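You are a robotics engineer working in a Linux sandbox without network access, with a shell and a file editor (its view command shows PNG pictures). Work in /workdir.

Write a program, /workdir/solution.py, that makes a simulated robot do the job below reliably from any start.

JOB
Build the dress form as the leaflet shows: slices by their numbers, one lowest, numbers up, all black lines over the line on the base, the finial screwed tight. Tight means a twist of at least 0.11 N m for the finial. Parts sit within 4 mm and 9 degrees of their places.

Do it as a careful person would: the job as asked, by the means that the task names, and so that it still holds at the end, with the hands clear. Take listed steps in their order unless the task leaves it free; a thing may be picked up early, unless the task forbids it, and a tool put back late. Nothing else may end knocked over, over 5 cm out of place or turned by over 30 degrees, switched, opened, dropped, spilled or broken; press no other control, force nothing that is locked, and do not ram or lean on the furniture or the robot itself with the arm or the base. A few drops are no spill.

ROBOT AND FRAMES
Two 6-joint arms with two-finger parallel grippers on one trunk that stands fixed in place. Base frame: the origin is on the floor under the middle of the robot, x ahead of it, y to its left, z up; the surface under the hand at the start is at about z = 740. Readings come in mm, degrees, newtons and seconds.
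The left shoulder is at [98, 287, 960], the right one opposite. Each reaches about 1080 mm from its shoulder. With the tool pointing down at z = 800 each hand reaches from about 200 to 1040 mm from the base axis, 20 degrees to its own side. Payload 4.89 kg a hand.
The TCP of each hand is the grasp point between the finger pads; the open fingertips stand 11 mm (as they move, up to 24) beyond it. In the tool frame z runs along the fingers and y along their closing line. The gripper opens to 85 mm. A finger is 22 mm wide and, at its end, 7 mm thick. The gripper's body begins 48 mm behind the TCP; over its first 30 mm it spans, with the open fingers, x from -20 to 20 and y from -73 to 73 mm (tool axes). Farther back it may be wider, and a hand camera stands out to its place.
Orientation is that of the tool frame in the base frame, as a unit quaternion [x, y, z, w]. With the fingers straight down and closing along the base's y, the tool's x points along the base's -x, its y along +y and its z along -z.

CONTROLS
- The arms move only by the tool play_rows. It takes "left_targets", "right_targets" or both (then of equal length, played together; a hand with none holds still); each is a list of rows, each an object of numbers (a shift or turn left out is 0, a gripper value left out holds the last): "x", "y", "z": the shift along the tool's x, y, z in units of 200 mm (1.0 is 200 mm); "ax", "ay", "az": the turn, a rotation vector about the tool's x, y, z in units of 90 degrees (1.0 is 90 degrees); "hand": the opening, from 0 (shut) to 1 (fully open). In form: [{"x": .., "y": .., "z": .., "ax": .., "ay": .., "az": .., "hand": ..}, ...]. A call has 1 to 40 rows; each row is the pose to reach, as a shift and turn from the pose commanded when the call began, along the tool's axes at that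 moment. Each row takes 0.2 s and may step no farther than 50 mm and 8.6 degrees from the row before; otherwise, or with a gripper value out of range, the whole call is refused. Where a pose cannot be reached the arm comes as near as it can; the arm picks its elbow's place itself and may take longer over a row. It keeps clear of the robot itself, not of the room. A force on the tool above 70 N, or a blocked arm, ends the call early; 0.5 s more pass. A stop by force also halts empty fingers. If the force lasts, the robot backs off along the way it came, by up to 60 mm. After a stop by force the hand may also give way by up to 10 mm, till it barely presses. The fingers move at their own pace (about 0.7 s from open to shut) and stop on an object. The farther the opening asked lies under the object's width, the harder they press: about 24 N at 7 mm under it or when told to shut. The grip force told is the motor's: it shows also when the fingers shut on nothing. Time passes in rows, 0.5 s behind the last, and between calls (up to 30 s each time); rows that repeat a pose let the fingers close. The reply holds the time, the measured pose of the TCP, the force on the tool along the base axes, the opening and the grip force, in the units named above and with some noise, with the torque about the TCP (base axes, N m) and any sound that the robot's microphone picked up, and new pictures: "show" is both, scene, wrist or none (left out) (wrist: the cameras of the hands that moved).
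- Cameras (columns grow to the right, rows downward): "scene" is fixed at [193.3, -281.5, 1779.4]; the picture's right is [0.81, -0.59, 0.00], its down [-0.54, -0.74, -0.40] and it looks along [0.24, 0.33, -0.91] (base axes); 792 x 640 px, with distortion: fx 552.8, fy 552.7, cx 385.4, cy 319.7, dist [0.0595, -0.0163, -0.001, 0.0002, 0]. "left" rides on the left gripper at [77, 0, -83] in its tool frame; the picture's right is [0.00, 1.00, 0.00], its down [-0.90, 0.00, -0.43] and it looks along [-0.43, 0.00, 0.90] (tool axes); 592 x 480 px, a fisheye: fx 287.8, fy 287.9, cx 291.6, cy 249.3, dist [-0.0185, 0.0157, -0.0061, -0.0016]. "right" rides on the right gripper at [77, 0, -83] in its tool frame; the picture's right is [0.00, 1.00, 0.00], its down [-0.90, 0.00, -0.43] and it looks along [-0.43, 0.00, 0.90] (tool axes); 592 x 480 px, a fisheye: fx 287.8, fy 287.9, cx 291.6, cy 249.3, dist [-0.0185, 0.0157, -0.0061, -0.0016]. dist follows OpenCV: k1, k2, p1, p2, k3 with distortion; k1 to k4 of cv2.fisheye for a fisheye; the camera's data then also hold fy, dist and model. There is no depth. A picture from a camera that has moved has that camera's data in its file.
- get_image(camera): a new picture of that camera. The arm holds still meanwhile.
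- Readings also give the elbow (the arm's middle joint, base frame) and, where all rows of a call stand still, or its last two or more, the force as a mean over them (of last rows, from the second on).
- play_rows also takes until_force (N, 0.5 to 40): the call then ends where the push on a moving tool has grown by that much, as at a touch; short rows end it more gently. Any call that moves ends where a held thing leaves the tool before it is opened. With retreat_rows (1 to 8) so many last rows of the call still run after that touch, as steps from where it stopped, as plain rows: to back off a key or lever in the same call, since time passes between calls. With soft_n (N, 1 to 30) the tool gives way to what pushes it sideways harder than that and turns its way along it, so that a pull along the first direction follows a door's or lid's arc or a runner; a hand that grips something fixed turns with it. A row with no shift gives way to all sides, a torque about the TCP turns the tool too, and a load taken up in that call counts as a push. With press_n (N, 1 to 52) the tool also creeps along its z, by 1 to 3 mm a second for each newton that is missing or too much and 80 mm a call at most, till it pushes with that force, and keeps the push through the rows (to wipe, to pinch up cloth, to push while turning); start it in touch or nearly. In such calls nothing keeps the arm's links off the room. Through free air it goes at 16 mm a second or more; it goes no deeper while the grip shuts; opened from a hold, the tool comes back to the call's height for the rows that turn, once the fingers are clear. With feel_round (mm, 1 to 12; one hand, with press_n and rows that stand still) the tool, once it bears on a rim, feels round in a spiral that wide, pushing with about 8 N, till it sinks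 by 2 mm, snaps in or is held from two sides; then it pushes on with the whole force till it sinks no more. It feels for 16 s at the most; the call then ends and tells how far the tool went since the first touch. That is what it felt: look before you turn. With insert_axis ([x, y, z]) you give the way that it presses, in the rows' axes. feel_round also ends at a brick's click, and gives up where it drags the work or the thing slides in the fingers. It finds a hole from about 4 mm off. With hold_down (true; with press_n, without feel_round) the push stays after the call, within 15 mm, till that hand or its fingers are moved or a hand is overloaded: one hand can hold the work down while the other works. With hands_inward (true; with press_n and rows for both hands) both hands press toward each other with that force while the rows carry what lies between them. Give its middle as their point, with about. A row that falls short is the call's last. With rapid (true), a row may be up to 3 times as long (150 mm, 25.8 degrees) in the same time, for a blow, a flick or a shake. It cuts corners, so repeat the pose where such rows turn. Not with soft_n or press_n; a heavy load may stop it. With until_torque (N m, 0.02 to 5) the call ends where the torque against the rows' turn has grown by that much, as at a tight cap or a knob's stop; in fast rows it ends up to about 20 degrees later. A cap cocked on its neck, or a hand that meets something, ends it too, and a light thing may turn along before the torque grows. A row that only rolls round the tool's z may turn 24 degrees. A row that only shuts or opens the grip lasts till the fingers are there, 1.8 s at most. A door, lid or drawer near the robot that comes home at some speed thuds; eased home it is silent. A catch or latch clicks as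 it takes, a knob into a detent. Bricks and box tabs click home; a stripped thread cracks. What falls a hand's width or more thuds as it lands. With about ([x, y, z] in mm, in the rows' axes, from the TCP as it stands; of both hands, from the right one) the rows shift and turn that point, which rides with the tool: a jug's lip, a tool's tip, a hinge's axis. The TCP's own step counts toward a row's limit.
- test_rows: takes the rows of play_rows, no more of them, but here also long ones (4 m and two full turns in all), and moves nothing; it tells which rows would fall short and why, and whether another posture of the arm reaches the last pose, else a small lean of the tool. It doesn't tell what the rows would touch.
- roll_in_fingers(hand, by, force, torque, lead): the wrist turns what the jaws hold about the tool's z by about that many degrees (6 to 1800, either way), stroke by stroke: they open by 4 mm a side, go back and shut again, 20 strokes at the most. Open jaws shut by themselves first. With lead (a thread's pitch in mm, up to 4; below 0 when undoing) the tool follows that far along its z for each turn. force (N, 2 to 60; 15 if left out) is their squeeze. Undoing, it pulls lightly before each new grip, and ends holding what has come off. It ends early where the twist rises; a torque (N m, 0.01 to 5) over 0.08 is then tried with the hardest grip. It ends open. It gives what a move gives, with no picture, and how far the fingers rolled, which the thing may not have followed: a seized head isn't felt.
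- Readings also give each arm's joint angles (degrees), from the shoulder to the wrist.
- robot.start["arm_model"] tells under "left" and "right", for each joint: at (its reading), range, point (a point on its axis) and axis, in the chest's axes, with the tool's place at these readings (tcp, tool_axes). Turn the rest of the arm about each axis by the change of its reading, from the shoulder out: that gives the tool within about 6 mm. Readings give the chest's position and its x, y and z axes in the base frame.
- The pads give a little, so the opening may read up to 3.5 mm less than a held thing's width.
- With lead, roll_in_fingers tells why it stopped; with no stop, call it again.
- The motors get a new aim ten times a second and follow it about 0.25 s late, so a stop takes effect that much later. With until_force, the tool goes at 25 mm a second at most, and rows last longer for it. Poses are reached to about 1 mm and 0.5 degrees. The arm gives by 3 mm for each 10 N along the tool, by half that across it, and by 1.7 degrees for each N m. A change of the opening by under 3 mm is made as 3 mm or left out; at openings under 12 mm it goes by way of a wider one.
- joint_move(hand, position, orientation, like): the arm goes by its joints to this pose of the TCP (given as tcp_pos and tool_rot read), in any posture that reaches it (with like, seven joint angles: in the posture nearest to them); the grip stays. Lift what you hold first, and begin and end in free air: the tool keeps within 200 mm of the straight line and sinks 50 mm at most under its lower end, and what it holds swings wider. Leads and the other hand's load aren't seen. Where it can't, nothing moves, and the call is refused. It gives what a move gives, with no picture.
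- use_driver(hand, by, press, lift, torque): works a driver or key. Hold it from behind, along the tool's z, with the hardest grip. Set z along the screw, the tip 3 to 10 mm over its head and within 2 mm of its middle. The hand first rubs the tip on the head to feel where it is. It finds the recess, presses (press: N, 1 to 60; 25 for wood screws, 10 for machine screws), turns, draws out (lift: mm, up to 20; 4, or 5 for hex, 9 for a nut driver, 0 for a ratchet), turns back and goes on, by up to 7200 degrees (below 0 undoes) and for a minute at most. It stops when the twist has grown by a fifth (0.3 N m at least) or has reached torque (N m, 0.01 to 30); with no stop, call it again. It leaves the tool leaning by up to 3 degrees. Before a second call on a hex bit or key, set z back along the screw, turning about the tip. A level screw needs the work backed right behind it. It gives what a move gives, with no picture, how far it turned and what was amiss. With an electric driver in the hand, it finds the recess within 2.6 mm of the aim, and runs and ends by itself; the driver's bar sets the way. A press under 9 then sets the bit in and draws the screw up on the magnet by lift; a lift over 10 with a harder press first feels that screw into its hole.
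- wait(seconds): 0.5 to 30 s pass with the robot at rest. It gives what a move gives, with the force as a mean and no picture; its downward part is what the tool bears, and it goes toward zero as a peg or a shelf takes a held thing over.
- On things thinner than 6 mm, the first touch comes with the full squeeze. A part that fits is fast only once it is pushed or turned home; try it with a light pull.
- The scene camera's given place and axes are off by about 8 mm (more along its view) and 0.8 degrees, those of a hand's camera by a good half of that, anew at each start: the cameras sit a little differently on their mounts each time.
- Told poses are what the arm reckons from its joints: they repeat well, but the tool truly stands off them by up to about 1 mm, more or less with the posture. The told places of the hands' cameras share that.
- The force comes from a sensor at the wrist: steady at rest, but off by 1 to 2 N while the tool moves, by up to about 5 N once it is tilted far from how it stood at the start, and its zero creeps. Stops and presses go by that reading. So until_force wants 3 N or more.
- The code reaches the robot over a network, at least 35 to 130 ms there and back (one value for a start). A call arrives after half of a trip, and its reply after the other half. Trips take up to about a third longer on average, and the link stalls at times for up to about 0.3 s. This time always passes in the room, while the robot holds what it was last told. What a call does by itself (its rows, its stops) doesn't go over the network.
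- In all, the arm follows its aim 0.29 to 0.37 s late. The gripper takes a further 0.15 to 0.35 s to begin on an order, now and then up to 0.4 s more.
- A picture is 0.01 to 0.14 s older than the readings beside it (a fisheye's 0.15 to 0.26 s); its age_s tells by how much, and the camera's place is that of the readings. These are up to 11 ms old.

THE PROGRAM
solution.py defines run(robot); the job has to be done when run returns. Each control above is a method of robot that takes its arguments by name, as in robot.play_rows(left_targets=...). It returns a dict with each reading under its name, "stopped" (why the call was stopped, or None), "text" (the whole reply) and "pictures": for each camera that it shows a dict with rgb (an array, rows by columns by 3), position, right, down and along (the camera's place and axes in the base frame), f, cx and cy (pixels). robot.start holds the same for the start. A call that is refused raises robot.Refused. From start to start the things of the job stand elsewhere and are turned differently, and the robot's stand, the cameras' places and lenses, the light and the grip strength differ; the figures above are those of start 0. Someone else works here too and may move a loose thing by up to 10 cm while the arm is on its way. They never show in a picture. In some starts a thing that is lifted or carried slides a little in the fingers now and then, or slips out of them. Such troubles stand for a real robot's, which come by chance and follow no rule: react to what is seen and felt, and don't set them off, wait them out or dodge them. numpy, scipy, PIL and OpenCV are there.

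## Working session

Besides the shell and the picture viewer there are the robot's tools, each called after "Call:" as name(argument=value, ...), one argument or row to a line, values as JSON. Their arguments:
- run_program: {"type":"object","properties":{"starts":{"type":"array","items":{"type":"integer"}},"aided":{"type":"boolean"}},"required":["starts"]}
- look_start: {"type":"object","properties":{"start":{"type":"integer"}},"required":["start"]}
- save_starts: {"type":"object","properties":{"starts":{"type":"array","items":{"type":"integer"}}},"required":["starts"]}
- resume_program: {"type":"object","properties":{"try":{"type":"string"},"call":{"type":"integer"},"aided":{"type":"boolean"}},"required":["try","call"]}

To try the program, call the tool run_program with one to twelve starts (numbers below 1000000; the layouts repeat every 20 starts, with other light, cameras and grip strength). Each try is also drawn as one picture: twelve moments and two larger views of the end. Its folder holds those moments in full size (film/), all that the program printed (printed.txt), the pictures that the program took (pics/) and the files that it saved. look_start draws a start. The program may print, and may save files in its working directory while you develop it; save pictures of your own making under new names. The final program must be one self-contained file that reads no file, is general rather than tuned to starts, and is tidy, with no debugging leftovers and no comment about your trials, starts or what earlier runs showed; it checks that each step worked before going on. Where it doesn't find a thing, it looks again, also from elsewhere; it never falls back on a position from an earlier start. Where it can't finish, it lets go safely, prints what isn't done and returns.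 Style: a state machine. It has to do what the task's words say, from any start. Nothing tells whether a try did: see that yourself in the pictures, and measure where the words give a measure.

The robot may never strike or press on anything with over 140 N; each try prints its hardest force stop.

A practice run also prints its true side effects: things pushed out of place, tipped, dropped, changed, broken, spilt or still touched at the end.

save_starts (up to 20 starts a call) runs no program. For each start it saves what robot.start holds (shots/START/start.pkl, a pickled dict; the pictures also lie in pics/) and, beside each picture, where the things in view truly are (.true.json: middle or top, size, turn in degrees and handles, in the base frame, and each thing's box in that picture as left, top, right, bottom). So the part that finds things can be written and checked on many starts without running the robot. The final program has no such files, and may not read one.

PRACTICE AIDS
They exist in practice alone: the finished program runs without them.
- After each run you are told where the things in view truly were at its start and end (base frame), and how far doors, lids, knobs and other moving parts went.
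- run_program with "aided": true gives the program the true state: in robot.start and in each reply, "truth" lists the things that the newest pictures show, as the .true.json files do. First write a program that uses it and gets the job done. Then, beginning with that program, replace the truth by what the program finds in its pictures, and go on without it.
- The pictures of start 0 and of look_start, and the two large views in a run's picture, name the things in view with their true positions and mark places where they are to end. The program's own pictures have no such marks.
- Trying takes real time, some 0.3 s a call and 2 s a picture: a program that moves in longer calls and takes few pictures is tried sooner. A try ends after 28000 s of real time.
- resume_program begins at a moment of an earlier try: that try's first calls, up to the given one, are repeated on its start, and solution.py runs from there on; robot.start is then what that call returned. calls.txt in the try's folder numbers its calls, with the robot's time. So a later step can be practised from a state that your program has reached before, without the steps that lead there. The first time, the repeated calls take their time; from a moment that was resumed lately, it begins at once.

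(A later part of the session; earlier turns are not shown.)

```bash
cd /workdir && cat src/10_geometry.py src/20_camera.py src/30_shapes.py src/32_parts.py
```

```text
# ----------------------------------------------------------------------------- geometry

UP = np.array([0.0, 0.0, 1.0])


def unit(v):
    v = np.asarray(v, float)
    return v / np.maximum(np.linalg.norm(v, axis=-1, keepdims=True), 1e-12)


def heading(degrees):
    """The level unit vector that points this way."""
    return np.array([np.cos(np.radians(degrees)), np.sin(np.radians(degrees)), 0.0])


def azimuth(v):
    return float(np.degrees(np.arctan2(v[1], v[0])))


def angle_between(a, b):
    return float(np.degrees(np.arccos(np.clip(unit(a) @ unit(b), -1, 1))))


def wrapped(degrees, period=360.0):
    return (degrees + period / 2) % period - period / 2


def turn(axis, degrees):
    return Rotation.from_rotvec(unit(axis) * np.radians(degrees)).as_matrix()


def swing(a, b):
    """The shortest rotation that takes direction a to direction b."""
    axis = np.cross(a, b)
    if np.linalg.norm(axis) < 1e-9:
        axis = np.cross(a, [0.6, 0.8, 0.0])
    return turn(axis, angle_between(a, b))


def pose(position=(0, 0, 0), rotation=None):
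    T = np.eye(4)
    T[:3, 3] = position
    if rotation is not None:
        T[:3, :3] = rotation
    return T


def inverse(T):
    return pose(-T[:3, :3].T @ T[:3, 3], T[:3, :3].T)


def apply(T, points):
    return np.asarray(points, float) @ T[:3, :3].T + T[:3, 3]


def shifted(T, shift):
    return pose(T[:3, 3] + shift, T[:3, :3])


def nudge(v):
    """A small motion: three shifts (mm) and a rotation vector (degrees)."""
    return pose(v[:3], Rotation.from_rotvec(v[3:], degrees=True).as_matrix())


def gap(A, B):
    """Distance (mm) and angle (degrees) between two poses."""
    cosine = (np.trace(A[:3, :3].T @ B[:3, :3]) - 1) / 2
    return float(np.linalg.norm(A[:3, 3] - B[:3, 3])), float(np.degrees(np.arccos(np.clip(cosine, -1, 1))))


def tool_axes(toward, lean):
    """Fingers leaning from straight down toward an azimuth, jaws level, the camera on the upper side."""
    ahead, a = heading(toward), np.radians(lean)
    z = ahead * np.sin(a) - UP * np.cos(a)
    x = ahead * np.cos(a) + UP * np.sin(a)
    return np.column_stack([x, np.cross(z, x), z])


# ----------------------------------------------------------------------------- cameras

class View:
    """One picture with the place of its camera."""

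    def __init__(self, picture):
        self.rgb = np.ascontiguousarray(picture["rgb"], np.uint8)
        self.told = pose(picture["position"], Rotation.from_matrix(
            np.column_stack([picture["right"], picture["down"], picture["along"]])).as_matrix())
        self.T = self.told
        self.focal = np.array([picture["f"], picture.get("fy", picture["f"])])
        self.centre = np.array([picture["cx"], picture["cy"]])
        self.dist = np.array(picture.get("dist", np.zeros(5)), float)
        self.fisheye = picture.get("model") == "fisheye"
        self.hidden = np.zeros(self.rgb.shape[:2], np.uint8)

    @property
    def eye(self):
        return self.T[:3, 3]

    @cached_property
    def tones(self):
        """Logarithmic colours: a shadow shifts the three channels alike."""
        return np.log(cv2.GaussianBlur(self.rgb.astype(np.float32), (0, 0), 0.6) + 12)

    def project(self, points):
        local = (points - self.eye) @ self.T[:3, :3]
        x, y, z = local[..., 0], local[..., 1], local[..., 2]
        d = self.dist
        if self.fisheye:
            r = np.hypot(x, y) + 1e-9
            a = np.minimum(np.arctan2(r, z), 1.4)
            a2 = a * a
            scale = a * (1 + a2 * (d[0] + a2 * (d[1] + a2 * (d[2] + a2 * d[3])))) / r
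            u, v = x * scale, y * scale
        else:
            x, y = x / np.maximum(z, 1e-3), y / np.maximum(z, 1e-3)
            r2 = np.minimum(x * x + y * y, 2.0)
            scale = 1 + r2 * (d[0] + r2 * (d[1] + r2 * d[4]))
            u = x * scale + 2 * d[2] * x * y + d[3] * (r2 + 2 * x * x)
            v = y * scale + d[2] * (r2 + 2 * y * y) + 2 * d[3] * x * y
        return np.stack([u, v], -1) * self.focal + self.centre

    def rays(self, pixels):
        """Directions of sight in the camera's own axes."""
        K = np.array([[self.focal[0], 0, self.centre[0]], [0, self.focal[1], self.centre[1]], [0, 0, 1]])
        undo = cv2.fisheye.undistortPoints if self.fisheye else cv2.undistortPoints
        flat = undo(np.asarray(pixels, float).reshape(-1, 1, 2), K, self.dist).reshape(-1, 2)
        return unit(np.column_stack([flat, np.ones(len(flat))]))

    def sees(self, pixels):
        """Which pixels lie in the picture and are not covered by the hand."""
        height, width = self.hidden.shape
        u, v = pixels[..., 0], pixels[..., 1]
        inside = (u > 2) & (v > 2) & (u < width - 3) & (v < height - 3)
        if self.fisheye:
            inside &= np.hypot(u - self.centre[0], v - self.centre[1]) < 1.03 * self.focal[0]
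        rows, columns = np.clip(v, 0, height - 1).astype(int), np.clip(u, 0, width - 1).astype(int)
        return inside & (self.hidden[rows, columns] == 0)

    def sample(self, pixels, image=None):
        image = self.tones if image is None else image
        count = int(np.prod(pixels.shape[:-1]))
        grid = np.zeros((-(-count // 1024) * 1024, 2), np.float32)
        grid[:count] = pixels.reshape(-1, 2)
        values = cv2.remap(image, grid.reshape(-1, 1024, 2), None, cv2.INTER_LINEAR, borderMode=cv2.BORDER_REPLICATE)
        return values.reshape(len(grid), -1)[:count].reshape(pixels.shape[:-1] + image.shape[2:])

    def plan(self, points, image=None):
        """The picture's values at these points of the room, and where they are valid."""
        pixels = self.project(points)
        return self.sample(pixels, image), self.sees(pixels)

    def hide(self, corners):
        """Mark what lies behind a convex piece of the hand."""
        outline = cv2.convexHull(self.project(corners).astype(np.int32))
        cv2.fillConvexPoly(self.hidden, outline, 1)


def level_grid(centre, half, step):
    """Points of a level square or rectangle: rows run along x and columns along y."""
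    half = np.broadcast_to(half, 2)
    xs, ys = (np.arange(-int(h / step), int(h / step) + 1) * step for h in half)
    return np.stack(np.broadcast_arrays(xs[:, None], ys[None, :], 0.0), -1).astype(np.float32) + np.float32(centre)


def shared_spots(views, grid):
    """Pixel pairs that show the same spot of the table in two views."""
    sift = cv2.SIFT_create(1500, contrastThreshold=0.015)
    plans, features = [], []
    for view in views:
        rgb, valid = view.plan(grid, view.rgb)
        valid &= unit(view.eye - grid)[..., 2] > 0.6
        plans.append(cv2.cvtColor(rgb, cv2.COLOR_RGB2GRAY))
        keys, descriptors = sift.detectAndCompute(plans[-1], cv2.erode(valid.astype(np.uint8), np.ones((15, 15))))
        features.append((np.float32([key.pt for key in keys]), descriptors))
    along_columns, along_rows = grid[0, 1] - grid[0, 0], grid[1, 0] - grid[0, 0]
    pairs = []
    for i, j in combinations(range(len(views)), 2):
        (spots_i, marks_i), (spots_j, marks_j) = features[i], features[j]
        if len(spots_i) < 10 or len(spots_j) < 10:
            continue
        near = (np.linalg.norm(spots_i[:, None] - spots_j[None], axis=2) < 30).astype(np.uint8)
        found = [m[0] for m in cv2.BFMatcher().knnMatch(marks_i, marks_j, k=2, mask=near)
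                 if m and m[0].distance < 220 and (len(m) == 1 or m[0].distance < 0.7 * m[1].distance)]
        if len(found) < 8:
            continue
        spots = spots_i[[m.queryIdx for m in found]], spots_j[[m.trainIdx for m in found]]
        pixels = [views[k].project(grid[0, 0] + s[:, :1] * along_columns + s[:, 1:] * along_rows)
                  for k, s in zip((i, j), spots)]
        pairs.append((i, j, views[i].rays(pixels[0]), views[j].rays(pixels[1])))
    return pairs


def meeting(eye_a, a, eye_b, b):
    """Where rays from two eyes come nearest to each other."""
    normal = np.cross(a, b)
    return eye_a + a * ((np.cross(eye_b - eye_a, b) * normal).sum(1) / ((normal ** 2).sum(1) + 1e-9))[:, None]


def find_mount(views, grid, level):
    """How a hand's camera sits off its told place: the shift that makes rays to shared spots meet.

    Most of these spots lie at the given level, which settles the depth.
    Returns that correction and how many pairs of rays meet under it.
    """
    pairs = shared_spots(views, grid)
    if not pairs:
        return np.eye(4), 0

    def misses(v):
        """By how many pixels each pair of rays misses: each other, and the level."""
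        cameras = [view.told @ nudge(v[:6]) @ nudge(own) for view, own in zip(views, v[6:].reshape(-1, 6))]
        angles = []
        for i, j, rays_i, rays_j in pairs:
            eye_a, eye_b = cameras[i][:3, 3], cameras[j][:3, 3]
            a, b, line = rays_i @ cameras[i][:3, :3].T, rays_j @ cameras[j][:3, :3].T, unit(eye_b - eye_a)
            apart = np.cross(a, b) @ line / np.sqrt(2 - (a @ line) ** 2 - (b @ line) ** 2)
            above = (meeting(eye_a, a, eye_b, b)[:, 2] - level) / (eye_a[2] - level) * np.linalg.norm(a - b, axis=1) / 2
            angles.append(np.array([apart, above]) * views[i].focal[0])
        return np.concatenate(angles, axis=1)

    spread = np.concatenate([[5, 5, 5, 0.6, 0.6, 0.6], np.tile([0.15, 0.15, 0.15, 0.02, 0.02, 0.02], len(views))])
    v = np.zeros(len(spread))
    for scale, kinds in ((3.0, 1), (1.5, 1), (0.7, 1), (1.2, 2), (0.7, 2), (0.4, 2), (0.4, 2)):
        residual = misses(v)[:kinds].ravel()
        slopes = np.column_stack([misses(v + step)[:kinds].ravel() - residual for step in 0.01 * np.eye(len(v))]) / 0.01
        weight = 1 / (1 + (residual / scale) ** 2) ** 2 / (2 * scale) ** 2
        v -= np.linalg.solve(slopes.T @ (weight[:, None] * slopes) + np.diag(spread ** -2.0),
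                             slopes.T @ (weight * residual) + v / spread ** 2)
    return nudge(v[:6]), int((np.abs(misses(v)[0]) < 0.7).sum())


# ----------------------------------------------------------------------------- shapes and their fit to pictures

def circle_mark(radius, z, facing=1):
    """Edge points (place, tangent, inside's brightness, facing) of a circle on a flat face."""
    count = max(16, int(2 * radius))
    a = np.arange(count) * 2 * np.pi / count
    step = 2 * np.pi * radius / count
    return [(radius * c, radius * s, z, -s * step, c * step, 0, 0, facing) for c, s in zip(np.cos(a), np.sin(a))]


def box_mark(x0, x1, y0, y1, z, shade, sides=(0, 1, 2, 3), facing=1):
    """Edge points of a rectangle on a flat face; shade tells whether it is lighter (1) or darker (-1)."""
    corners = np.array([[x0, y0, z], [x1, y0, z], [x1, y1, z], [x0, y1, z], [x0, y0, z]])
    points = []
    for side in sides:
        start, run = corners[side], corners[side + 1] - corners[side]
        count = max(2, int(np.linalg.norm(run) / 2))
        points += [(*(start + run * (k + 1) / (count + 1)), *(run / count), shade, facing) for k in range(count)]
    return points


class Shape:
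    """A thing in its own frame: the origin is the lower end of its hole and z runs up the hole.

    Its wall is lofted through rings (height, half length, half width, shift along y, squareness).
    """

    def __init__(self, rings, marks=()):
        self.rings = np.array([ring if len(ring) == 5 else (*ring, ring[1], 0, 2) for ring in rings], float)
        self.marks = np.array(marks, float).reshape(-1, 8)
        self.height = self.rings[-1, 0]
        self.radius = self.rings[:, 1].max()
        self.footprint = 4 * self.radius * self.rings[:, 2].max()
        z, a, b, shift, power = self.rings.T[:, :, None]
        angles = np.arange(48) * np.pi / 24
        scale = (np.abs(np.cos(angles)) ** power + np.abs(np.sin(angles)) ** power) ** (-1 / power)
        self.wall = np.stack([a * np.cos(angles) * scale, shift + b * np.sin(angles) * scale, z + 0 * scale], -1)
        self.around = (np.roll(self.wall, -1, 1) - np.roll(self.wall, 1, 1)) / 2
        self.rise = np.diff(self.wall, axis=0)
        lid = np.broadcast_to(UP, (1, 48, 3))
        self.normals = np.concatenate([-lid, unit(np.cross(self.around[1:] + self.around[:-1], self.rise)), lid])
        self.sharp = (self.normals[1:] * self.normals[:-1]).sum(-1) < 0.6
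        self.middle = np.array([0, 0, self.height / 2])
        self.solid = np.concatenate([self.wall[:, ::2] * (share, share, 1) for share in (1, 0.7, 0.4)]).reshape(-1, 3)

    def scaled(self, long, wide):
        """The same shape pressed together to these shares of its length and width."""
        return Shape(self.rings * (1, long, wide, wide, 1), self.marks * (long, wide, 1, long, wide, 1, 1, 1))

    def distance(self, points):
        """About how far these points lie outside the shape; below zero inside it."""
        z = points[..., 2]
        a, b, shift, power = (np.interp(z, self.rings[:, 0], column) for column in self.rings.T[1:])
        x, y = np.abs(points[..., 0]) + 1e-6, np.abs(points[..., 1] - shift)
        size = ((x / a) ** power + (y / b) ** power) ** (1 / power)
        return np.maximum(np.hypot(x, y) * (1 - 1 / size), np.maximum(self.rings[0, 0] - z, z - self.height))

    def edges(self, eye):
        """Outline, creases and marks seen from the eye: places, tangents as long as their share, and shades."""
        facing = (self.normals * (eye - np.concatenate([self.wall[:1], self.wall]))).sum(-1)
        below, above = facing[:-1] > 0, facing[1:] > 0
        shown = (below != above) | (below & above & self.sharp)
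        points, tangents = [self.wall[shown]], [self.around[shown]]
        here, beside = facing[1:-1], np.roll(facing[1:-1], -1, 1)
        for band, k in zip(*np.nonzero((here > 0) != (beside > 0))):
            share = here[band, k] / (here[band, k] - beside[band, k])
            foot, head = self.wall[band:band + 2, k] * (1 - share) + self.wall[band:band + 2, (k + 1) % 48] * share
            count = int(np.clip(np.linalg.norm(head - foot) / 2, 1, 40))
            points.append(foot + (head - foot) * (np.arange(count)[:, None] + 0.5) / count)
            tangents.append(np.tile((head - foot) / count, (count, 1)))
        points, tangents = np.concatenate(points), np.concatenate(tangents)
        sight = points[:, None] + unit(eye - points)[:, None] * np.array([1.5, 4, 7, 11, 17, 26, 40])[:, None]
        clear = (self.distance(sight) > -0.3).all(1)
        marks = self.marks[(unit(eye - self.marks[:, :3])[:, 2] * self.marks[:, 7]) > 0.25]
        return (np.concatenate([points[clear], marks[:, :3]]), np.concatenate([tangents[clear], marks[:, 3:6]]),
                np.concatenate([np.zeros(clear.sum()), marks[:, 6]]))


class Assembly:
    """Shapes that are fitted as one, each with its pose in their common frame."""

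    def __init__(self, members):
        self.members = members

    def edges(self, eye):
        found = [(T, *shape.edges(apply(inverse(T), eye))) for shape, T in self.members]
        placed = [(apply(T, points), tangents @ T[:3, :3].T, shades) for T, points, tangents, shades in found]
        return tuple(map(np.concatenate, zip(*placed)))


def trace(shape, T, view, reach):
    """Search across each edge of the shape, up to reach mm, for the picture's edge.

    Each row holds: place, direction of search, offset found (mm), its clarity (0 to 1), pixel size, length in pixels.
    """
    points, tangents, shades = shape.edges(apply(inverse(T), view.eye))
    points, tangents = apply(T, points), tangents @ T[:3, :3].T
    pixel = np.linalg.norm(points - view.eye, axis=1) / view.focal[0]
    across = np.cross(tangents, unit(points - view.eye))
    length = np.linalg.norm(across, axis=1) / pixel
    span = max(2, int(round(reach / pixel.mean()))) if len(points) else 2
    steps = np.arange(-span - 2, span + 3)
    pixels = view.project(points[:, None] + (unit(across) * pixel[:, None])[:, None] * steps[:, None])
    seen = view.sees(pixels[:, span:span + 5:2]).all(1)
    if seen.sum() < 4:
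        return np.zeros((0, 10))
    points, across, shades, pixel, length, pixels = (a[seen] for a in (points, across, shades, pixel, length, pixels))
    tones = view.sample(pixels)
    rgb = np.exp(tones)
    slope = np.linalg.norm(rgb[:, 2:] - rgb[:, :-2], axis=2)
    change = tones[:, 3:-1] - tones[:, 1:-3]
    light = change.mean(2)
    contrast = np.hypot(light, 2.5 * change.std(2))
    before, peak, after = slope[:, :-2], slope[:, 1:-1], slope[:, 2:]
    clarity = contrast / (contrast + 0.12) * (contrast > 0.03)
    clarity *= (peak >= before) & (peak > after) & (shades[:, None] * light >= 0) & view.sees(pixels[:, 2:-2])
    best = (clarity * np.exp(-0.7 * (steps[2:-2] / span) ** 2)).argmax(1)
    before, peak, after, clarity = (a[np.arange(len(best)), best] for a in (before, peak, after, clarity))
    offset = best - span + np.clip((after - before) / (2 * (2 * peak - before - after) + 1e-6), -0.5, 0.5)
    return np.column_stack([points, unit(across), offset * pixel, clarity, pixel, length])


def support(rows):
    """How much of the searched outline lies on clear edges (0 to 1)."""
    offset, clarity, pixel, length = rows[:, 6:].T
    return float((clarity * np.exp(-(offset / (0.25 + 0.7 * pixel)) ** 2)) @ length / (length.sum() + 20))


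def fit(shape, T, views, reaches=(5, 3, 1.5, 1, 1), spread=(20, 20, 20, 20, 20, 20), pivot=None, axes=None):
    """Move a shape's pose until its edges lie on those of the pictures; returns the pose and its support.

    Spread says how far the pose is expected to move: along and about these axes, in mm and degrees.
    """
    pivot = shape.middle if pivot is None else pivot
    frame = np.kron(np.eye(2), np.eye(3) if axes is None else axes)
    stiffness, moved = frame / np.square(spread) @ frame.T, np.zeros(6)
    for reach in reaches:
        rows = np.concatenate([trace(shape, T, view, reach) for view in views] + [np.zeros((0, 10))])
        centre = apply(T, pivot)
        offset, clarity, pixel, length = rows[:, 6:].T
        slopes = np.column_stack([rows[:, 3:6], np.cross(rows[:, :3] - centre, rows[:, 3:6]) * np.pi / 180])
        v = np.zeros(6)
        for tolerance in (reach, reach / 2, reach / 4, reach / 4):
            weight = clarity ** 2 * np.minimum(length, 8) / (4 * pixel) ** 2
            weight = weight / (1 + ((offset - slopes @ v) / (tolerance + 0.5 * pixel)) ** 2) ** 2
            v = np.linalg.solve(slopes.T @ (weight[:, None] * slopes) + stiffness,
                                slopes.T @ (weight * offset) - stiffness @ moved)
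        moved += v
        T = pose(centre) @ nudge(v) @ pose(-centre) @ T
    return T, support(np.concatenate([trace(shape, T, view, 1) for view in views] + [np.zeros((0, 10))]))


def best(fits):
    """The (pose, support) pair with the most support."""
    return max(fits, key=lambda result: result[1])


# ----------------------------------------------------------------------------- the kit (mm)

SLOT_LENGTH, SLOT_WIDTH, BORE = 12.6, 6.6, 14.0
SLICE_HEIGHT, SQUARENESS, DISH_FLOOR = 11.92, 2.29, 3.0
BODY_SECTIONS = [  # half length, half width and shift of the body between one slice and the next
    (35.3, 22.6, 1.2), (37.5, 24.9, 2.1), (36.5, 24.3, 2.0), (34.0, 22.35, 1.05), (29.5, 19.55, 0.0),
    (25.8, 17.5, -0.7), (26.7, 17.8, -0.6), (29.3, 19.9, -0.85), (31.75, 23.9, -3.4), (33.5, 24.9, -3.6),
    (35.0, 21.8, -1.0), (38.7, 17.75, 0.5), (18.7, 14.0, 0.5)]
BASE_TOP, ROD_SHOULDER, ROD_TOP, PITCH = 20.0, 257.0, 269.8, 1.0


def label_box(number):
    return (6.7, 17.0, -5.0, 5.0) if number == 12 else (6.75, 24.0, -7.55, 7.55)


def slot_marks(height, shade, sides=(0, 1, 2, 3), chamfer=0.0):
    x, y = SLOT_LENGTH / 2 + chamfer, SLOT_WIDTH / 2 + chamfer
    box = (-x, x, -y, y)
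    return box_mark(*box, height, shade, sides) + box_mark(*box, 0, 0, facing=-1)


def bore_marks(height):
    return circle_mark(BORE / 2, height) + circle_mark(BORE / 2, 0, -1)


def slice_shape(number):
    lower, upper = BODY_SECTIONS[number - 1:number + 1]
    marks = (slot_marks(SLICE_HEIGHT, -1, (0, 2, 3)) + box_mark(*label_box(number), SLICE_HEIGHT, 1)
             + box_mark(-1.33, 1.33, upper[2] - upper[1], -5.1, SLICE_HEIGHT, -1, (1, 2, 3)))
    return Shape([(0, *lower, SQUARENESS), (SLICE_HEIGHT, *upper, SQUARENESS)], marks)


SHAPES = {
    "ball": Shape([(0, 12.8), (3, 12.6), (7, 15.2), (10.5, 16.6), (14, 17.3), (17.5, 16.7), (21, 15.4), (25.2, 13.0),
                   (28, 12.8)], bore_marks(28)),
    "dish": Shape([(0, 14), (3.9, 27.9), (12, 28.4)],
                  circle_mark(26.4, 12) + circle_mark(BORE / 2, DISH_FLOOR) + circle_mark(BORE / 2, 0, -1)),
    "column": Shape([(0, 13.9), (2.7, 13.9), (4.7, 12.8), (17.5, 11.6), (29.2, 10.7), (31.2, 12.5), (35, 12.5)],
                    bore_marks(35)),
    "plate": Shape([(0, 33.4, 20.4, 0, 2.3), (1.6, 34.6, 21.7, 0, 2.3), (9, 34.4, 21.4, 0, 2.3)],
                   slot_marks(9, -1, chamfer=0.5)),
    **{f"slice {number}": slice_shape(number) for number in range(1, 13)},
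    "neck": Shape([(0, 12.4), (13.5, 12.4)], bore_marks(13.5)),
    "cap": Shape([(0, 13.1), (7.2, 13.9), (9, 7.2)], bore_marks(9)),
    "finial": Shape([(0, 8.7), (8.5, 8.4)] + [(18.5 + 13.3 * np.sin(a), 13.3 * np.cos(a))
                                              for a in np.radians(np.arange(-37.5, 85, 15))]),
}
BASE = Shape([(0, 57.6), (8.7, 57.6), (12.1, 53.4), (16, 30), (18, 8)])
ROD = Shape([(0, 6.7), (ROD_TOP, 6.7)])


def rod_end(lowest):
    """The rod above a height: a flat bar that tapers to the threaded stud."""
    bar = [(lowest, 6, 2.9, 0, 30), (ROD_SHOULDER, 6, 2.9, 0, 30), (261.8, 3, 2.8, 0, 30)]
    stud = [(261.9, 2.95), (ROD_TOP - 0.7, 2.95), (ROD_TOP, 2.5)]
    return Shape(bar + stud if lowest < ROD_SHOULDER else stud)
```

```bash
cd /workdir && cat src/33_plan.py src/35_surroundings.py src/36_finding.py
```

```text
# ----------------------------------------------------------------------------- the table from above

def best_views(views, point, count):
    """The pictures that show a place from nearest and most steeply."""
    around = point + np.array([[0, 0, 0], [15, 0, 0], [-15, 0, 0], [0, 15, 0], [0, -15, 0]])
    seeing = [view for view in views if view.sees(view.project(around)).all()]
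    return sorted(seeing, key=lambda view: -(view.eye - point)[2] / np.linalg.norm(view.eye - point) ** 2.5)[:count]


class Plan:
    """A map of the table from straight above, blended from several pictures."""

    def __init__(self, views, centre, half, step=1.0):
        self.grid, self.step = level_grid(centre, half, step), step
        total, weights = np.zeros(self.grid.shape, np.float32), np.zeros(self.grid.shape[:2], np.float32)
        for view in views:
            tones, valid = view.plan(self.grid)
            sight = np.float32(view.eye) - self.grid
            steep = sight[..., 2] / np.linalg.norm(sight, axis=2)
            inset = cv2.distanceTransform((valid & (steep > 0.55)).astype(np.uint8), cv2.DIST_L2, 3)
            weight = np.minimum(inset / (25 / step), 1) ** 2 * steep ** 12 * (300 / sight[..., 2]) ** 2
            total += tones * weight[..., None]
            weights += weight
        self.valid = weights > 1e-5
        self.tones = total / np.maximum(weights, 1e-9)[..., None]
        self.tones[~self.valid] = 5.0
        self.red, self.yellow = self.tones[..., 0] - self.tones[..., 1], self.tones[..., 1] - self.tones[..., 2]

    def blurred(self, image, size):
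        return cv2.GaussianBlur(image, (0, 0), size / self.step)

    def disc(self, diameter):
        return cv2.getStructuringElement(cv2.MORPH_ELLIPSE, (int(diameter / self.step) | 1,) * 2)

    def tinted(self, tint):
        if tint == "brown":
            return self.blurred(self.red - 0.55 * self.yellow, 1.5) > 0.085
        return (self.blurred(self.yellow, 1.5) > 0.52) & (self.blurred(self.red, 1.5) > 0.08)

    def blobs(self, mask, thinnest):
        """Middle, area and long direction of each patch of a mask."""
        mask = cv2.morphologyEx(mask.astype(np.uint8), cv2.MORPH_CLOSE, self.disc(7))
        outlines = cv2.findContours(mask, cv2.RETR_EXTERNAL, cv2.CHAIN_APPROX_SIMPLE)[0]
        mask = cv2.morphologyEx(cv2.drawContours(mask, outlines, -1, 1, -1), cv2.MORPH_OPEN, self.disc(thinnest))
        count, labels = cv2.connectedComponents(mask)
        for label in range(1, count):
            points = self.grid[labels == label].astype(float)
            longest = np.linalg.eigh(np.cov(points[:, :2].T))[1][:, 1]
            yield points.mean(0), len(points) * self.step ** 2, azimuth(longest)

    def peaks(self, score, least, apart):
        """Cells where a score is highest within its surroundings, best first."""
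        score = np.where(cv2.erode(self.valid.astype(np.uint8), self.disc(20)) > 0, score, 0).astype(np.float32)
        cells = np.argwhere((score >= cv2.dilate(score, self.disc(2 * apart))) & (score > least))
        return sorted(map(tuple, cells), key=lambda cell: -score[cell])

    def small_things(self):
        """Places where edges run in all directions, as round a small part and unlike along a rim."""
        dx, dy = (cv2.Sobel(self.tones, -1, *order) / (8 * self.step) for order in ((1, 0), (0, 1)))
        size = np.sqrt((dx * dx + dy * dy).sum(2, keepdims=True)) + 0.03
        xx, yy, xy = (self.blurred((product / size ** 2).sum(2), 7) for product in (dx * dx, dy * dy, dx * dy))
        weaker = (xx + yy) / 2 - np.hypot((xx - yy) / 2, xy)
        return [self.grid[cell].astype(float) for cell in self.peaks(weaker, 0.03, 20)]

    def bores(self):
        """Places where a dark hole shows in a light ring."""
        radius = np.linalg.norm(level_grid((0, 0, 0), 12, self.step), axis=2)
        hole, ring = np.float32(radius < 5.5), np.float32((radius > 8) & (radius < 11.5))
        blue = self.tones[..., 2]
        darker = [cv2.filter2D(blue, -1, half / half.sum() - hole / hole.sum())
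                  for half in (np.triu(ring), np.tril(ring), np.triu(ring)[::-1], np.tril(ring)[::-1])]
        return [self.grid[cell].astype(float) for cell in self.peaks(np.min(darker, axis=0), 0.05, 15)]

    def matches(self, patterns, size, least):
        """Poses at which one of these patterns shows, best first; a pattern gives the shade at each x and y."""
        image = self.tones[..., 1:].mean(2)
        image -= self.blurred(image, 6)
        spots = level_grid((0, 0, 0), 27, self.step)
        scores, yaws = np.zeros_like(image), np.zeros(image.shape)
        for pattern, yaw in product(patterns, range(0, 360, 15)):
            shades = np.float32(pattern(spots @ heading(yaw), spots @ heading(yaw + 90)))
            shades = self.blurred(shades, 0.9) - self.blurred(shades, 6)
            score = cv2.filter2D(image, -1, shades / np.linalg.norm(shades))
            yaws[score > scores] = yaw
            scores = np.maximum(scores, score)
        scores /= np.sqrt(cv2.filter2D(image ** 2, -1, np.float32(self.disc(size))) + 1.5 / self.step ** 2)
        return [pose(self.grid[cell], turn(UP, yaws[cell])) for cell in self.peaks(scores, least, 20)]


def slot_pattern(x, y):
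    """The underside of a slice: nothing but the slot."""
    return -0.6 * ((np.abs(x) < SLOT_LENGTH / 2) & (np.abs(y) < SLOT_WIDTH / 2))


def top_pattern(number, x, y):
    """The top of a slice: slot, white label and black line."""
    x0, x1, y0, y1 = label_box(number)
    label = (x > x0) & (x < x1) & (y > y0) & (y < y1)
    digits = (np.abs(x - (x0 + x1) / 2) < 0.22 * (x1 - x0)) & (np.abs(y) < 0.7 * y1)
    line = (np.abs(x) < 1.5) & (y < -5) & (y > -y1 - 9)
    return slot_pattern(x, y) + 0.5 * label - 0.6 * digits - line


# ----------------------------------------------------------------------------- finding the base and its surroundings

MAT_HEIGHT = 8.0
MAT_HALF = np.array([160.0, 150.0, MAT_HEIGHT])
LEAFLET_WIDTH, LEAFLET_LENGTH = 420.0, 300.0


def find_base(views, table):
    """Where the base stands, as a pose without its turn, or None."""
    plans = [Plan([view], (600, 0, table + 12), (400, 450), 2.5) for view in views]
    radius = np.linalg.norm(level_grid((0, 0, 0), 80, plans[0].step), axis=2)
    disc, rim = np.float32(radius < BASE.radius - 4), np.float32((radius > BASE.radius + 4) & (radius < 80))
    scores = np.array([cv2.filter2D(np.float32(plan.tinted("brown")), -1, disc / disc.sum() - rim / rim.sum())
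                       for plan in plans])
    cell = np.unravel_index((np.maximum(scores, 0) ** 2).sum(0).argmax(), scores.shape[1:])
    note('base scores', scores[:, cell[0], cell[1]])  #DEV
    if scores[:, cell[0], cell[1]].max() < 0.5:
        return None
    T = pose((*plans[0].grid[cell][:2], table))
    return fit(BASE, T, best_views(views, T[:3, 3], 6), (10, 6, 3, 2, 1), (20, 20, 0.01, 0.01, 0.01, 0.01))[0]


def find_line(base, views):
    """The direction of the dark line between two white ones on the base, and how well it shows."""
    angles, radii = np.arange(0, 360, 0.5), np.arange(26, 52, 2.0)
    out = np.array([heading(a) for a in angles])[:, None]
    middle = base[:3, 3] + out * radii[:, None] + np.interp(radii, *BASE.rings[:0:-1, 1::-1].T)[:, None] * UP
    score, count = np.zeros(len(angles)), np.zeros(len(angles))
    for view in views:
        tones, valid = view.plan(np.stack([middle + np.cross(UP, out) * side for side in (-8, -3.5, 0, 3.5, 8)]))
        blue, valid = tones[..., 2], valid.all(0)
        stripes = np.minimum(blue[1] - (blue[0] + blue[2]) / 2, blue[3] - (blue[4] + blue[2]) / 2)
        score += (stripes * valid).sum(1)
        count += valid.sum(1)
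    score /= count + len(radii) / 2
    return float(angles[score.argmax()]), float(score.max())


def find_wall(views, base):
    """The y at which the table's wood gives way to the wall on the right."""
    plan = Plan(views, base[:3, 3] + (-30, -600, 0), (200, 250), 2.5)
    yellow = np.ma.masked_array(plan.blurred(plan.yellow, 3), cv2.erode(np.uint8(plan.valid), plan.disc(20)) == 0)
    step = np.ma.median(yellow[:, 8:] - yellow[:, :-8], axis=0).filled(0)
    step[(~yellow.mask[:, :-8]).mean(0) < 0.3] = 0
    return float(plan.grid[0, np.argmax(step > 0.5 * step.max()) + 10, 1])


def find_mat(views, base, side):
    """The pose of the grey mat to the left (1) or right (-1) of the base, or None."""
    plan = Plan(views, base[:3, 3] + (-50, 300 * side, MAT_HEIGHT), (270, 280), 4.0)
    grey = plan.valid & (plan.yellow < np.percentile(plan.yellow[plan.valid], 12) + 0.07)
    spots, yaws = level_grid((0, 0, 0), 240, plan.step), np.arange(-90, 90, 3)
    beyond = [(np.abs(spots @ turn(UP, yaw)) - MAT_HALF)[..., :2].max(2) for yaw in yaws]
    scores = np.array([cv2.filter2D(np.float32(grey), -1, np.float32(2 * (out < 0) - (out < 20)) / (out < 0).sum(),
                                    borderType=cv2.BORDER_CONSTANT) for out in beyond])
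    yaw, row, column = np.unravel_index(scores.argmax(), scores.shape)
    T = pose((*plan.grid[row, column, :2], base[2, 3]), turn(UP, yaws[yaw]))
    felt = Shape([(0, 0.1), (0.1, 0.1)], box_mark(-156, 156, -146, 146, MAT_HEIGHT, -1))
    T, quality = fit(felt, T, best_views(views, T[:3, 3], 5), (12, 6, 3, 2), (20, 20, 0.01, 0.01, 0.01, 5))
    note('mat', side, round(scores.max(), 2), round(quality, 2))  #DEV
    return T if scores.max() > 0.4 and quality > 0.15 else None


def raised_spots(views):
    """Places of marks that two views show alike."""
    sift = cv2.SIFT_create(900)
    features = [sift.detectAndCompute(cv2.cvtColor(view.rgb, cv2.COLOR_RGB2GRAY), 1 - view.hidden) for view in views]
    spots = [np.zeros((0, 3))]
    for (a, (keys_a, marks_a)), (b, (keys_b, marks_b)) in combinations(zip(views, features), 2):
        if min(len(keys_a), len(keys_b)) < 10:
            continue
        found = [m for m, n in cv2.BFMatcher().knnMatch(marks_a, marks_b, k=2) if m.distance < 0.7 * n.distance]
        if found:
            u = a.rays([keys_a[m.queryIdx].pt for m in found]) @ a.T[:3, :3].T
            v = b.rays([keys_b[m.trainIdx].pt for m in found]) @ b.T[:3, :3].T
            normal, met = np.cross(u, v), meeting(a.eye, u, b.eye, v)
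            good = (np.abs(unit(normal) @ (b.eye - a.eye)) < 2) & (np.linalg.norm(normal, axis=1) > 0.15)
            spots.append(met[good & (((met - a.eye) * u).sum(1) > 80)])
    return np.concatenate(spots)


def find_leaflet(views, base):
    """Pose of the middle of the leaflet's foot, with x up its slope and z out of its face, or None."""
    spots = raised_spots(views)
    offsets = spots - base[:3, 3]
    spots = spots[(offsets[:, 0] > 80) & (offsets[:, 0] < 500) & (offsets[:, 2] > 20) & (offsets[:, 2] < 330)]
    if len(spots) < 20:
        return None
    corners = spots[np.random.default_rng(0).integers(len(spots), size=(3, 600))]
    normals = unit(np.cross(corners[1] - corners[0], corners[2] - corners[0]))
    on_plane = np.abs(normals @ spots.T - (normals * corners[0]).sum(1)[:, None]) < 4
    votes = on_plane.sum(1) * (np.abs(normals[:, 0]) > 0.5)
    if votes.max() < 15:
        return None
    spots = spots[on_plane[votes.argmax()]]
    normal = np.linalg.svd(spots - spots.mean(0), full_matrices=False)[2][2]
    normal *= -np.sign(normal[0])
    across = unit(np.cross(normal, UP))
    slope = np.cross(across, normal)
    foot = spots.mean(0) - slope * (spots.mean(0)[2] - base[2, 3]) / slope[2]
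    T = pose(foot, np.column_stack([slope, across, normal]))
    sheet = apply(T, level_grid((70, 0, 0), (55, LEAFLET_WIDTH), 3.0))
    seen = [np.ma.masked_array(tones[..., 1] - tones[..., 2], ~valid) for tones, valid in (v.plan(sheet) for v in views)]
    yellow = np.ma.median(np.ma.concatenate(seen), axis=0).filled(0.25)
    width = int(LEAFLET_WIDTH / 3)
    middle = (np.convolve(yellow, np.ones(width), "valid").argmin() + width / 2) * 3 - LEAFLET_WIDTH
    return T @ pose((0, middle, 0))


# ----------------------------------------------------------------------------- finding parts

LEVEL = (8, 8, 0.01, 0.01, 0.01, 8)  # the spread of a fit in which a thing stays level and at its height
TINTS = {"ball": "brown", "column": "brown", "plate": "brown", "finial": "brown", "dish": "brass", "cap": "brass"}
ON_SIDE = {"ball": 72, "column": 90, "neck": 90, "cap": 84, "finial": 77}  # the tilt of a part that lies on its side


def is_slice(name):
    return name.startswith("slice")


def is_keyed(name):
    return name == "plate" or is_slice(name)


def tilt(T):
    return angle_between(T[:3, 2], UP)


def is_level(T):
    return tilt(T) < 0.1


STROKES = {  # the digits' pen strokes in tenths of a millimetre, as x y pairs
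    "0": [(0, 52, -22, 40, -31, 0, -22, -40, 0, -52, 22, -40, 31, 0, 22, 40, 0, 52)],
    "1": [(-30, 31, 5, 53, 5, -51), (-30, -51, 36, -51)],
    "2": [(-29, 32, -20, 48, 0, 53, 20, 47, 29, 28, 20, 6, -15, -23, -31, -51, 33, -51)],
    "3": [(-29, 34, -18, 49, 2, 53, 22, 46, 28, 28, 18, 9, -5, 3, 20, -4, 31, -25, 22, -45, 0, -51, -21, -46, -31, -32)],
    "4": [(21, -52, 21, 53, 12, 53, -38, -20, -38, -26, 40, -26)],
    "5": [(28, 51, -25, 51, -29, 0, 0, 11, 23, 4, 33, -20, 24, -44, 0, -52, -21, -47, -31, -34)],
    "6": [(25, 39, 15, 50, 0, 52, -21, 40, -30, 0, -22, -39, 0, -50, 22, -42, 30, -20, 22, 1, 3, 8, -26, -7)],
    "7": [(-32, 51, 32, 51, 2, 0, -12, -52)],
    "8": [(0, 3, -22, 11, -28, 30, -19, 48, 0, 53, 19, 48, 28, 30, 22, 11, -23, -6, -31, -26, -22, -46, 0, -52, 22, -46,
           31, -26, 23, -6, 0, 3)],
    "9": [(-25, -39, -15, -50, 0, -52, 21, -40, 30, 0, 22, 39, 0, 50, -22, 42, -30, 20, -22, -1, -3, -8, 26, 7)],
    ".": [(0, -43, 0, -47)],
}


@lru_cache(maxsize=None)
def label_picture(number):
    """A number as it stands on its label, in cells of half a millimetre."""
    text = f"{number}." if number in (6, 9) else str(number)
    size, places = (0.73, (-35, 35)) if number > 9 else (1.0, (-23, 47) if "." in text else (0,))
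    ink = np.zeros((160, 180), np.uint8)
    for sign, place in zip(text, places):
        lines = [np.int32(np.reshape(stroke, (-1, 2)) * [size, -size] + [90 + place, 80]) for stroke in STROKES[sign]]
        cv2.polylines(ink, lines, False, 255, int(21 * size))
    return -cv2.GaussianBlur(cv2.resize(np.float32(ink), (36, 32), interpolation=cv2.INTER_AREA), (0, 0), 1.1)


def read_label(number, T, views):
    """How well the label of a slice at this pose shows the number (a correlation)."""
    x0, x1, y0, y1 = label_box(number)
    scale = (x1 - x0) / 17.25
    xs, ys = (x0 + x1) / 2 + (np.arange(32) - 15.5) * scale / 2, (13.5 - np.arange(28)) * scale / 2
    cells = apply(T, np.stack(np.broadcast_arrays(xs[None], ys[:, None], SLICE_HEIGHT), -1))
    seen = sum(np.exp(view.plan(cells)[0].mean(2)) for view in views)
    return float(cv2.matchTemplate(label_picture(number), np.float32(seen), cv2.TM_CCOEFF_NORMED).max())


def shows_number(name, T, view):
    """Whether a slice's own number is the one that reads best on its label."""
    readings = {f"slice {number}": read_label(number, T, [view]) for number in range(1, 13)}
    note('reads', round(readings[name], 2), round(max(v for k, v in readings.items() if k != name), 2))  #DEV
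    return readings[name] > max(0.5, max(readings.values()) - 0.03)


def find_slices(plan, views, room, known):
    """Likely (score, name, pose) of each slice whose label shows in the plan."""
    faces = [Shape([(SLICE_HEIGHT - 0.1, 0.1), (SLICE_HEIGHT, 0.1)], SHAPES[name].marks) for name in ("slice 1", "slice 12")]
    choices = []
    tops = plan.matches([partial(top_pattern, 1), partial(top_pattern, 12)], 44, 0.3)
    for top in [top for top in tops if room.holds(top[:3, 3])][:26]:
        near = best_views(views, top[:3, 3], 4)
        guesses = [shifted(T, (top[:3, 3] - apply(T, SLICE_HEIGHT * UP)) * (1, 1, 0))
                   for T in Heap(room, top[:3, 3], known).rests(SHAPES["slice 4"], top)]
        T, quality = best(fit(face, T, near, (3.5, 2, 1, 1), (5, 5, 5, 8, 8, 8)) for face, T in product(faces, guesses))
        if quality < 0.2:
            continue
        readings = {number: read_label(number, T, near[:2]) for number in range(1, 13)}
        for number in sorted(readings, key=readings.get)[-3:]:
            if readings[number] > max(0.5, max(readings.values()) - 0.12):
                placed, quality = fit(SHAPES[f"slice {number}"], T, near, (2, 1, 1))
                if quality > 0.25:
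                    choices.append((read_label(number, placed, near[:2]) + quality, f"slice {number}", placed))
    return choices


def ways_to_lie(name, direction):
    """Rotations in which a part may lie, each with a handicap for being unusual."""
    over = turn([1, 0, 0], 180)
    yaws = range(0, 360, 30)
    if is_slice(name):
        return [(turn(UP, yaw) @ over, 0.05) for yaw in yaws]
    ways = [(turn(UP, direction), 0.0)]
    if name in ("dish", "column", "plate", "cap"):
        ways.append((turn(UP, direction) @ over, 0.08))
    if name in ON_SIDE:
        ways += [(turn(heading(yaw), ON_SIDE[name]), 0.08 if name == "cap" else 0.03)
                 for yaw in yaws[:6 if name == "neck" else 12]]
    return ways


def fit_anyhow(name, spot, direction, views, heap):
    """The pose and score of a part near a spot, however it lies."""
    shape = SHAPES[name]
    tries = [(*fit(shape, T, views[:3], (6, 3), (8, 8, 1, 4, 4, 10)), handicap)
             for R, handicap in ways_to_lie(name, direction)
             for T in heap.rests(shape, pose(spot - R @ shape.middle, R))]
    tries = [(*refit(name, T, views, heap.room), handicap)
             for T, _, handicap in sorted(tries, key=lambda entry: entry[2] - entry[1])[:4]]
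    return best((T, quality - handicap - 0.04 * max(0, heap.misfit(shape, T) - 2)) for T, quality, handicap in tries)


def levelled(shape, T, room):
    """The pose in which a shape comes to rest when it is put upright over the same place."""
    middle, R = apply(T, shape.middle), swing(T[:3, 2], UP) @ T[:3, :3]
    return room.rests(shape, pose(middle - R @ shape.middle, R))[0]


def refit(name, T, views, room, reaches=(3, 2, 1, 1)):
    """Fit a loose part anew from about its pose; where it can lie level and nearly does, it is taken as level."""
    shape = SHAPES[name]
    T, quality = fit(shape, T, views, reaches, (8, 8, 3, 5, 5, 8))
    level = levelled(shape, T, room)
    if tilt(T) < 12 and is_level(level):
        level, level_quality = fit(shape, level, views, (3, 2, 1, 1), LEVEL)
        if level_quality > quality * (0.6 if tilt(T) < 4 else 0.85):
            return pose(level[:3, 3], turn(UP, azimuth(level[:, 0]))), level_quality
    return T, quality


def has_gone(name, view, room):
    """Whether a picture shows a loose part's place plainly, and the part isn't there."""
    shape, T = SHAPES[name], room.loose[name]
    middle = apply(T, shape.middle)
    sight = np.linspace(middle, view.eye, 40)[2:]
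    if (np.linalg.norm(view.eye - middle) > 280 or unit(view.eye - middle)[2] < 0.6
            or view.sees(view.project(apply(T, shape.wall))).mean() < 0.95 or room.clearance(sight, 12.0, [name]) < 0):
        return False
    note('  nb', name, round(fit(shape, T, [view], (3, 2, 1), (2, 2, 1, 2, 2, 2))[1], 2))  #DEV
    return fit(shape, T, [view], (3, 2, 1), (2, 2, 1, 2, 2, 2))[1] < 0.14


def inside(point, things):
    """Whether a point lies in one of these (shape, pose) pairs."""
    return any(shape.distance(apply(inverse(T), point)) < 2 for shape, T in things)


def covered(point, things):
    """Whether a place of the table lies under or at the edge of one of these things other than the base."""
    column = point + np.arange(-20, 30, 4)[:, None] * UP
    return any(shape.distance(apply(inverse(T), column)).min() < 6 for shape, T in things if shape is not BASE)


def find_parts(names, views, room, centre, half):
    """Look for the named parts in an area of the table; returns the poses of those found."""
    for view, (name, T) in product(views, room.built.items()):
        view.hide(apply(room.base @ T, SHAPES[name].wall.reshape(-1, 3)))
    centre = np.append(centre[:2], room.table + 17)
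    plan = Plan(views, centre, half)
    known, found = room.things(without=names), {}

    def take(choices, is_taken=covered):
        for _, name, T in sorted(choices, key=lambda choice: -choice[0]):
            middle = apply(T, SHAPES[name].middle)
            if name not in found and not is_taken(middle, known):
                known.append((SHAPES[name], T))
                if name in names:
                    found[name] = refit(name, T, best_views(views, middle, 5), room)[0]

    def tried(name, spot, direction=0):
        near = best_views(views, spot, 5)
        if near and name not in found and room.holds(spot) and not covered(spot, known):
            T, score = fit_anyhow(name, spot, direction, near, Heap(room, spot, known))
            note('try', name, spot, round(score, 2), round(tilt(T)))  #DEV
            if score > 0.25:
                yield score, name, T

    def unexplained(spots, count):
        return [spot for spot in spots if room.holds(spot) and not covered(spot, known)][:count]

    if any(map(is_slice, names)):
        take(find_slices(plan, views, room, known), inside)
    for tint in ("brown", "brass"):
        take([choice for spot, area, direction in plan.blobs(plan.tinted(tint), 13) for name in names
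              if TINTS.get(name) == tint and 0.35 < area / SHAPES[name].footprint < 1.8
              for choice in tried(name, spot, direction)])
    if "neck" in names:
        take([choice for spot in unexplained(plan.bores(), 5) for choice in tried("neck", spot)])
    if len(names) - len(found) <= 3:
        slots = unexplained([T[:3, 3] for T in plan.matches([slot_pattern], 28, 0.3)], 4)
        take([choice for spot in slots for name in filter(is_slice, names) for choice in tried(name, spot)])
        take([choice for spot in unexplained([centre] + plan.small_things(), 8) for name in names
              for direction in ((0, 45, 90, 135) if name == "plate" else (0,)) for choice in tried(name, spot, direction)])
    return found
```

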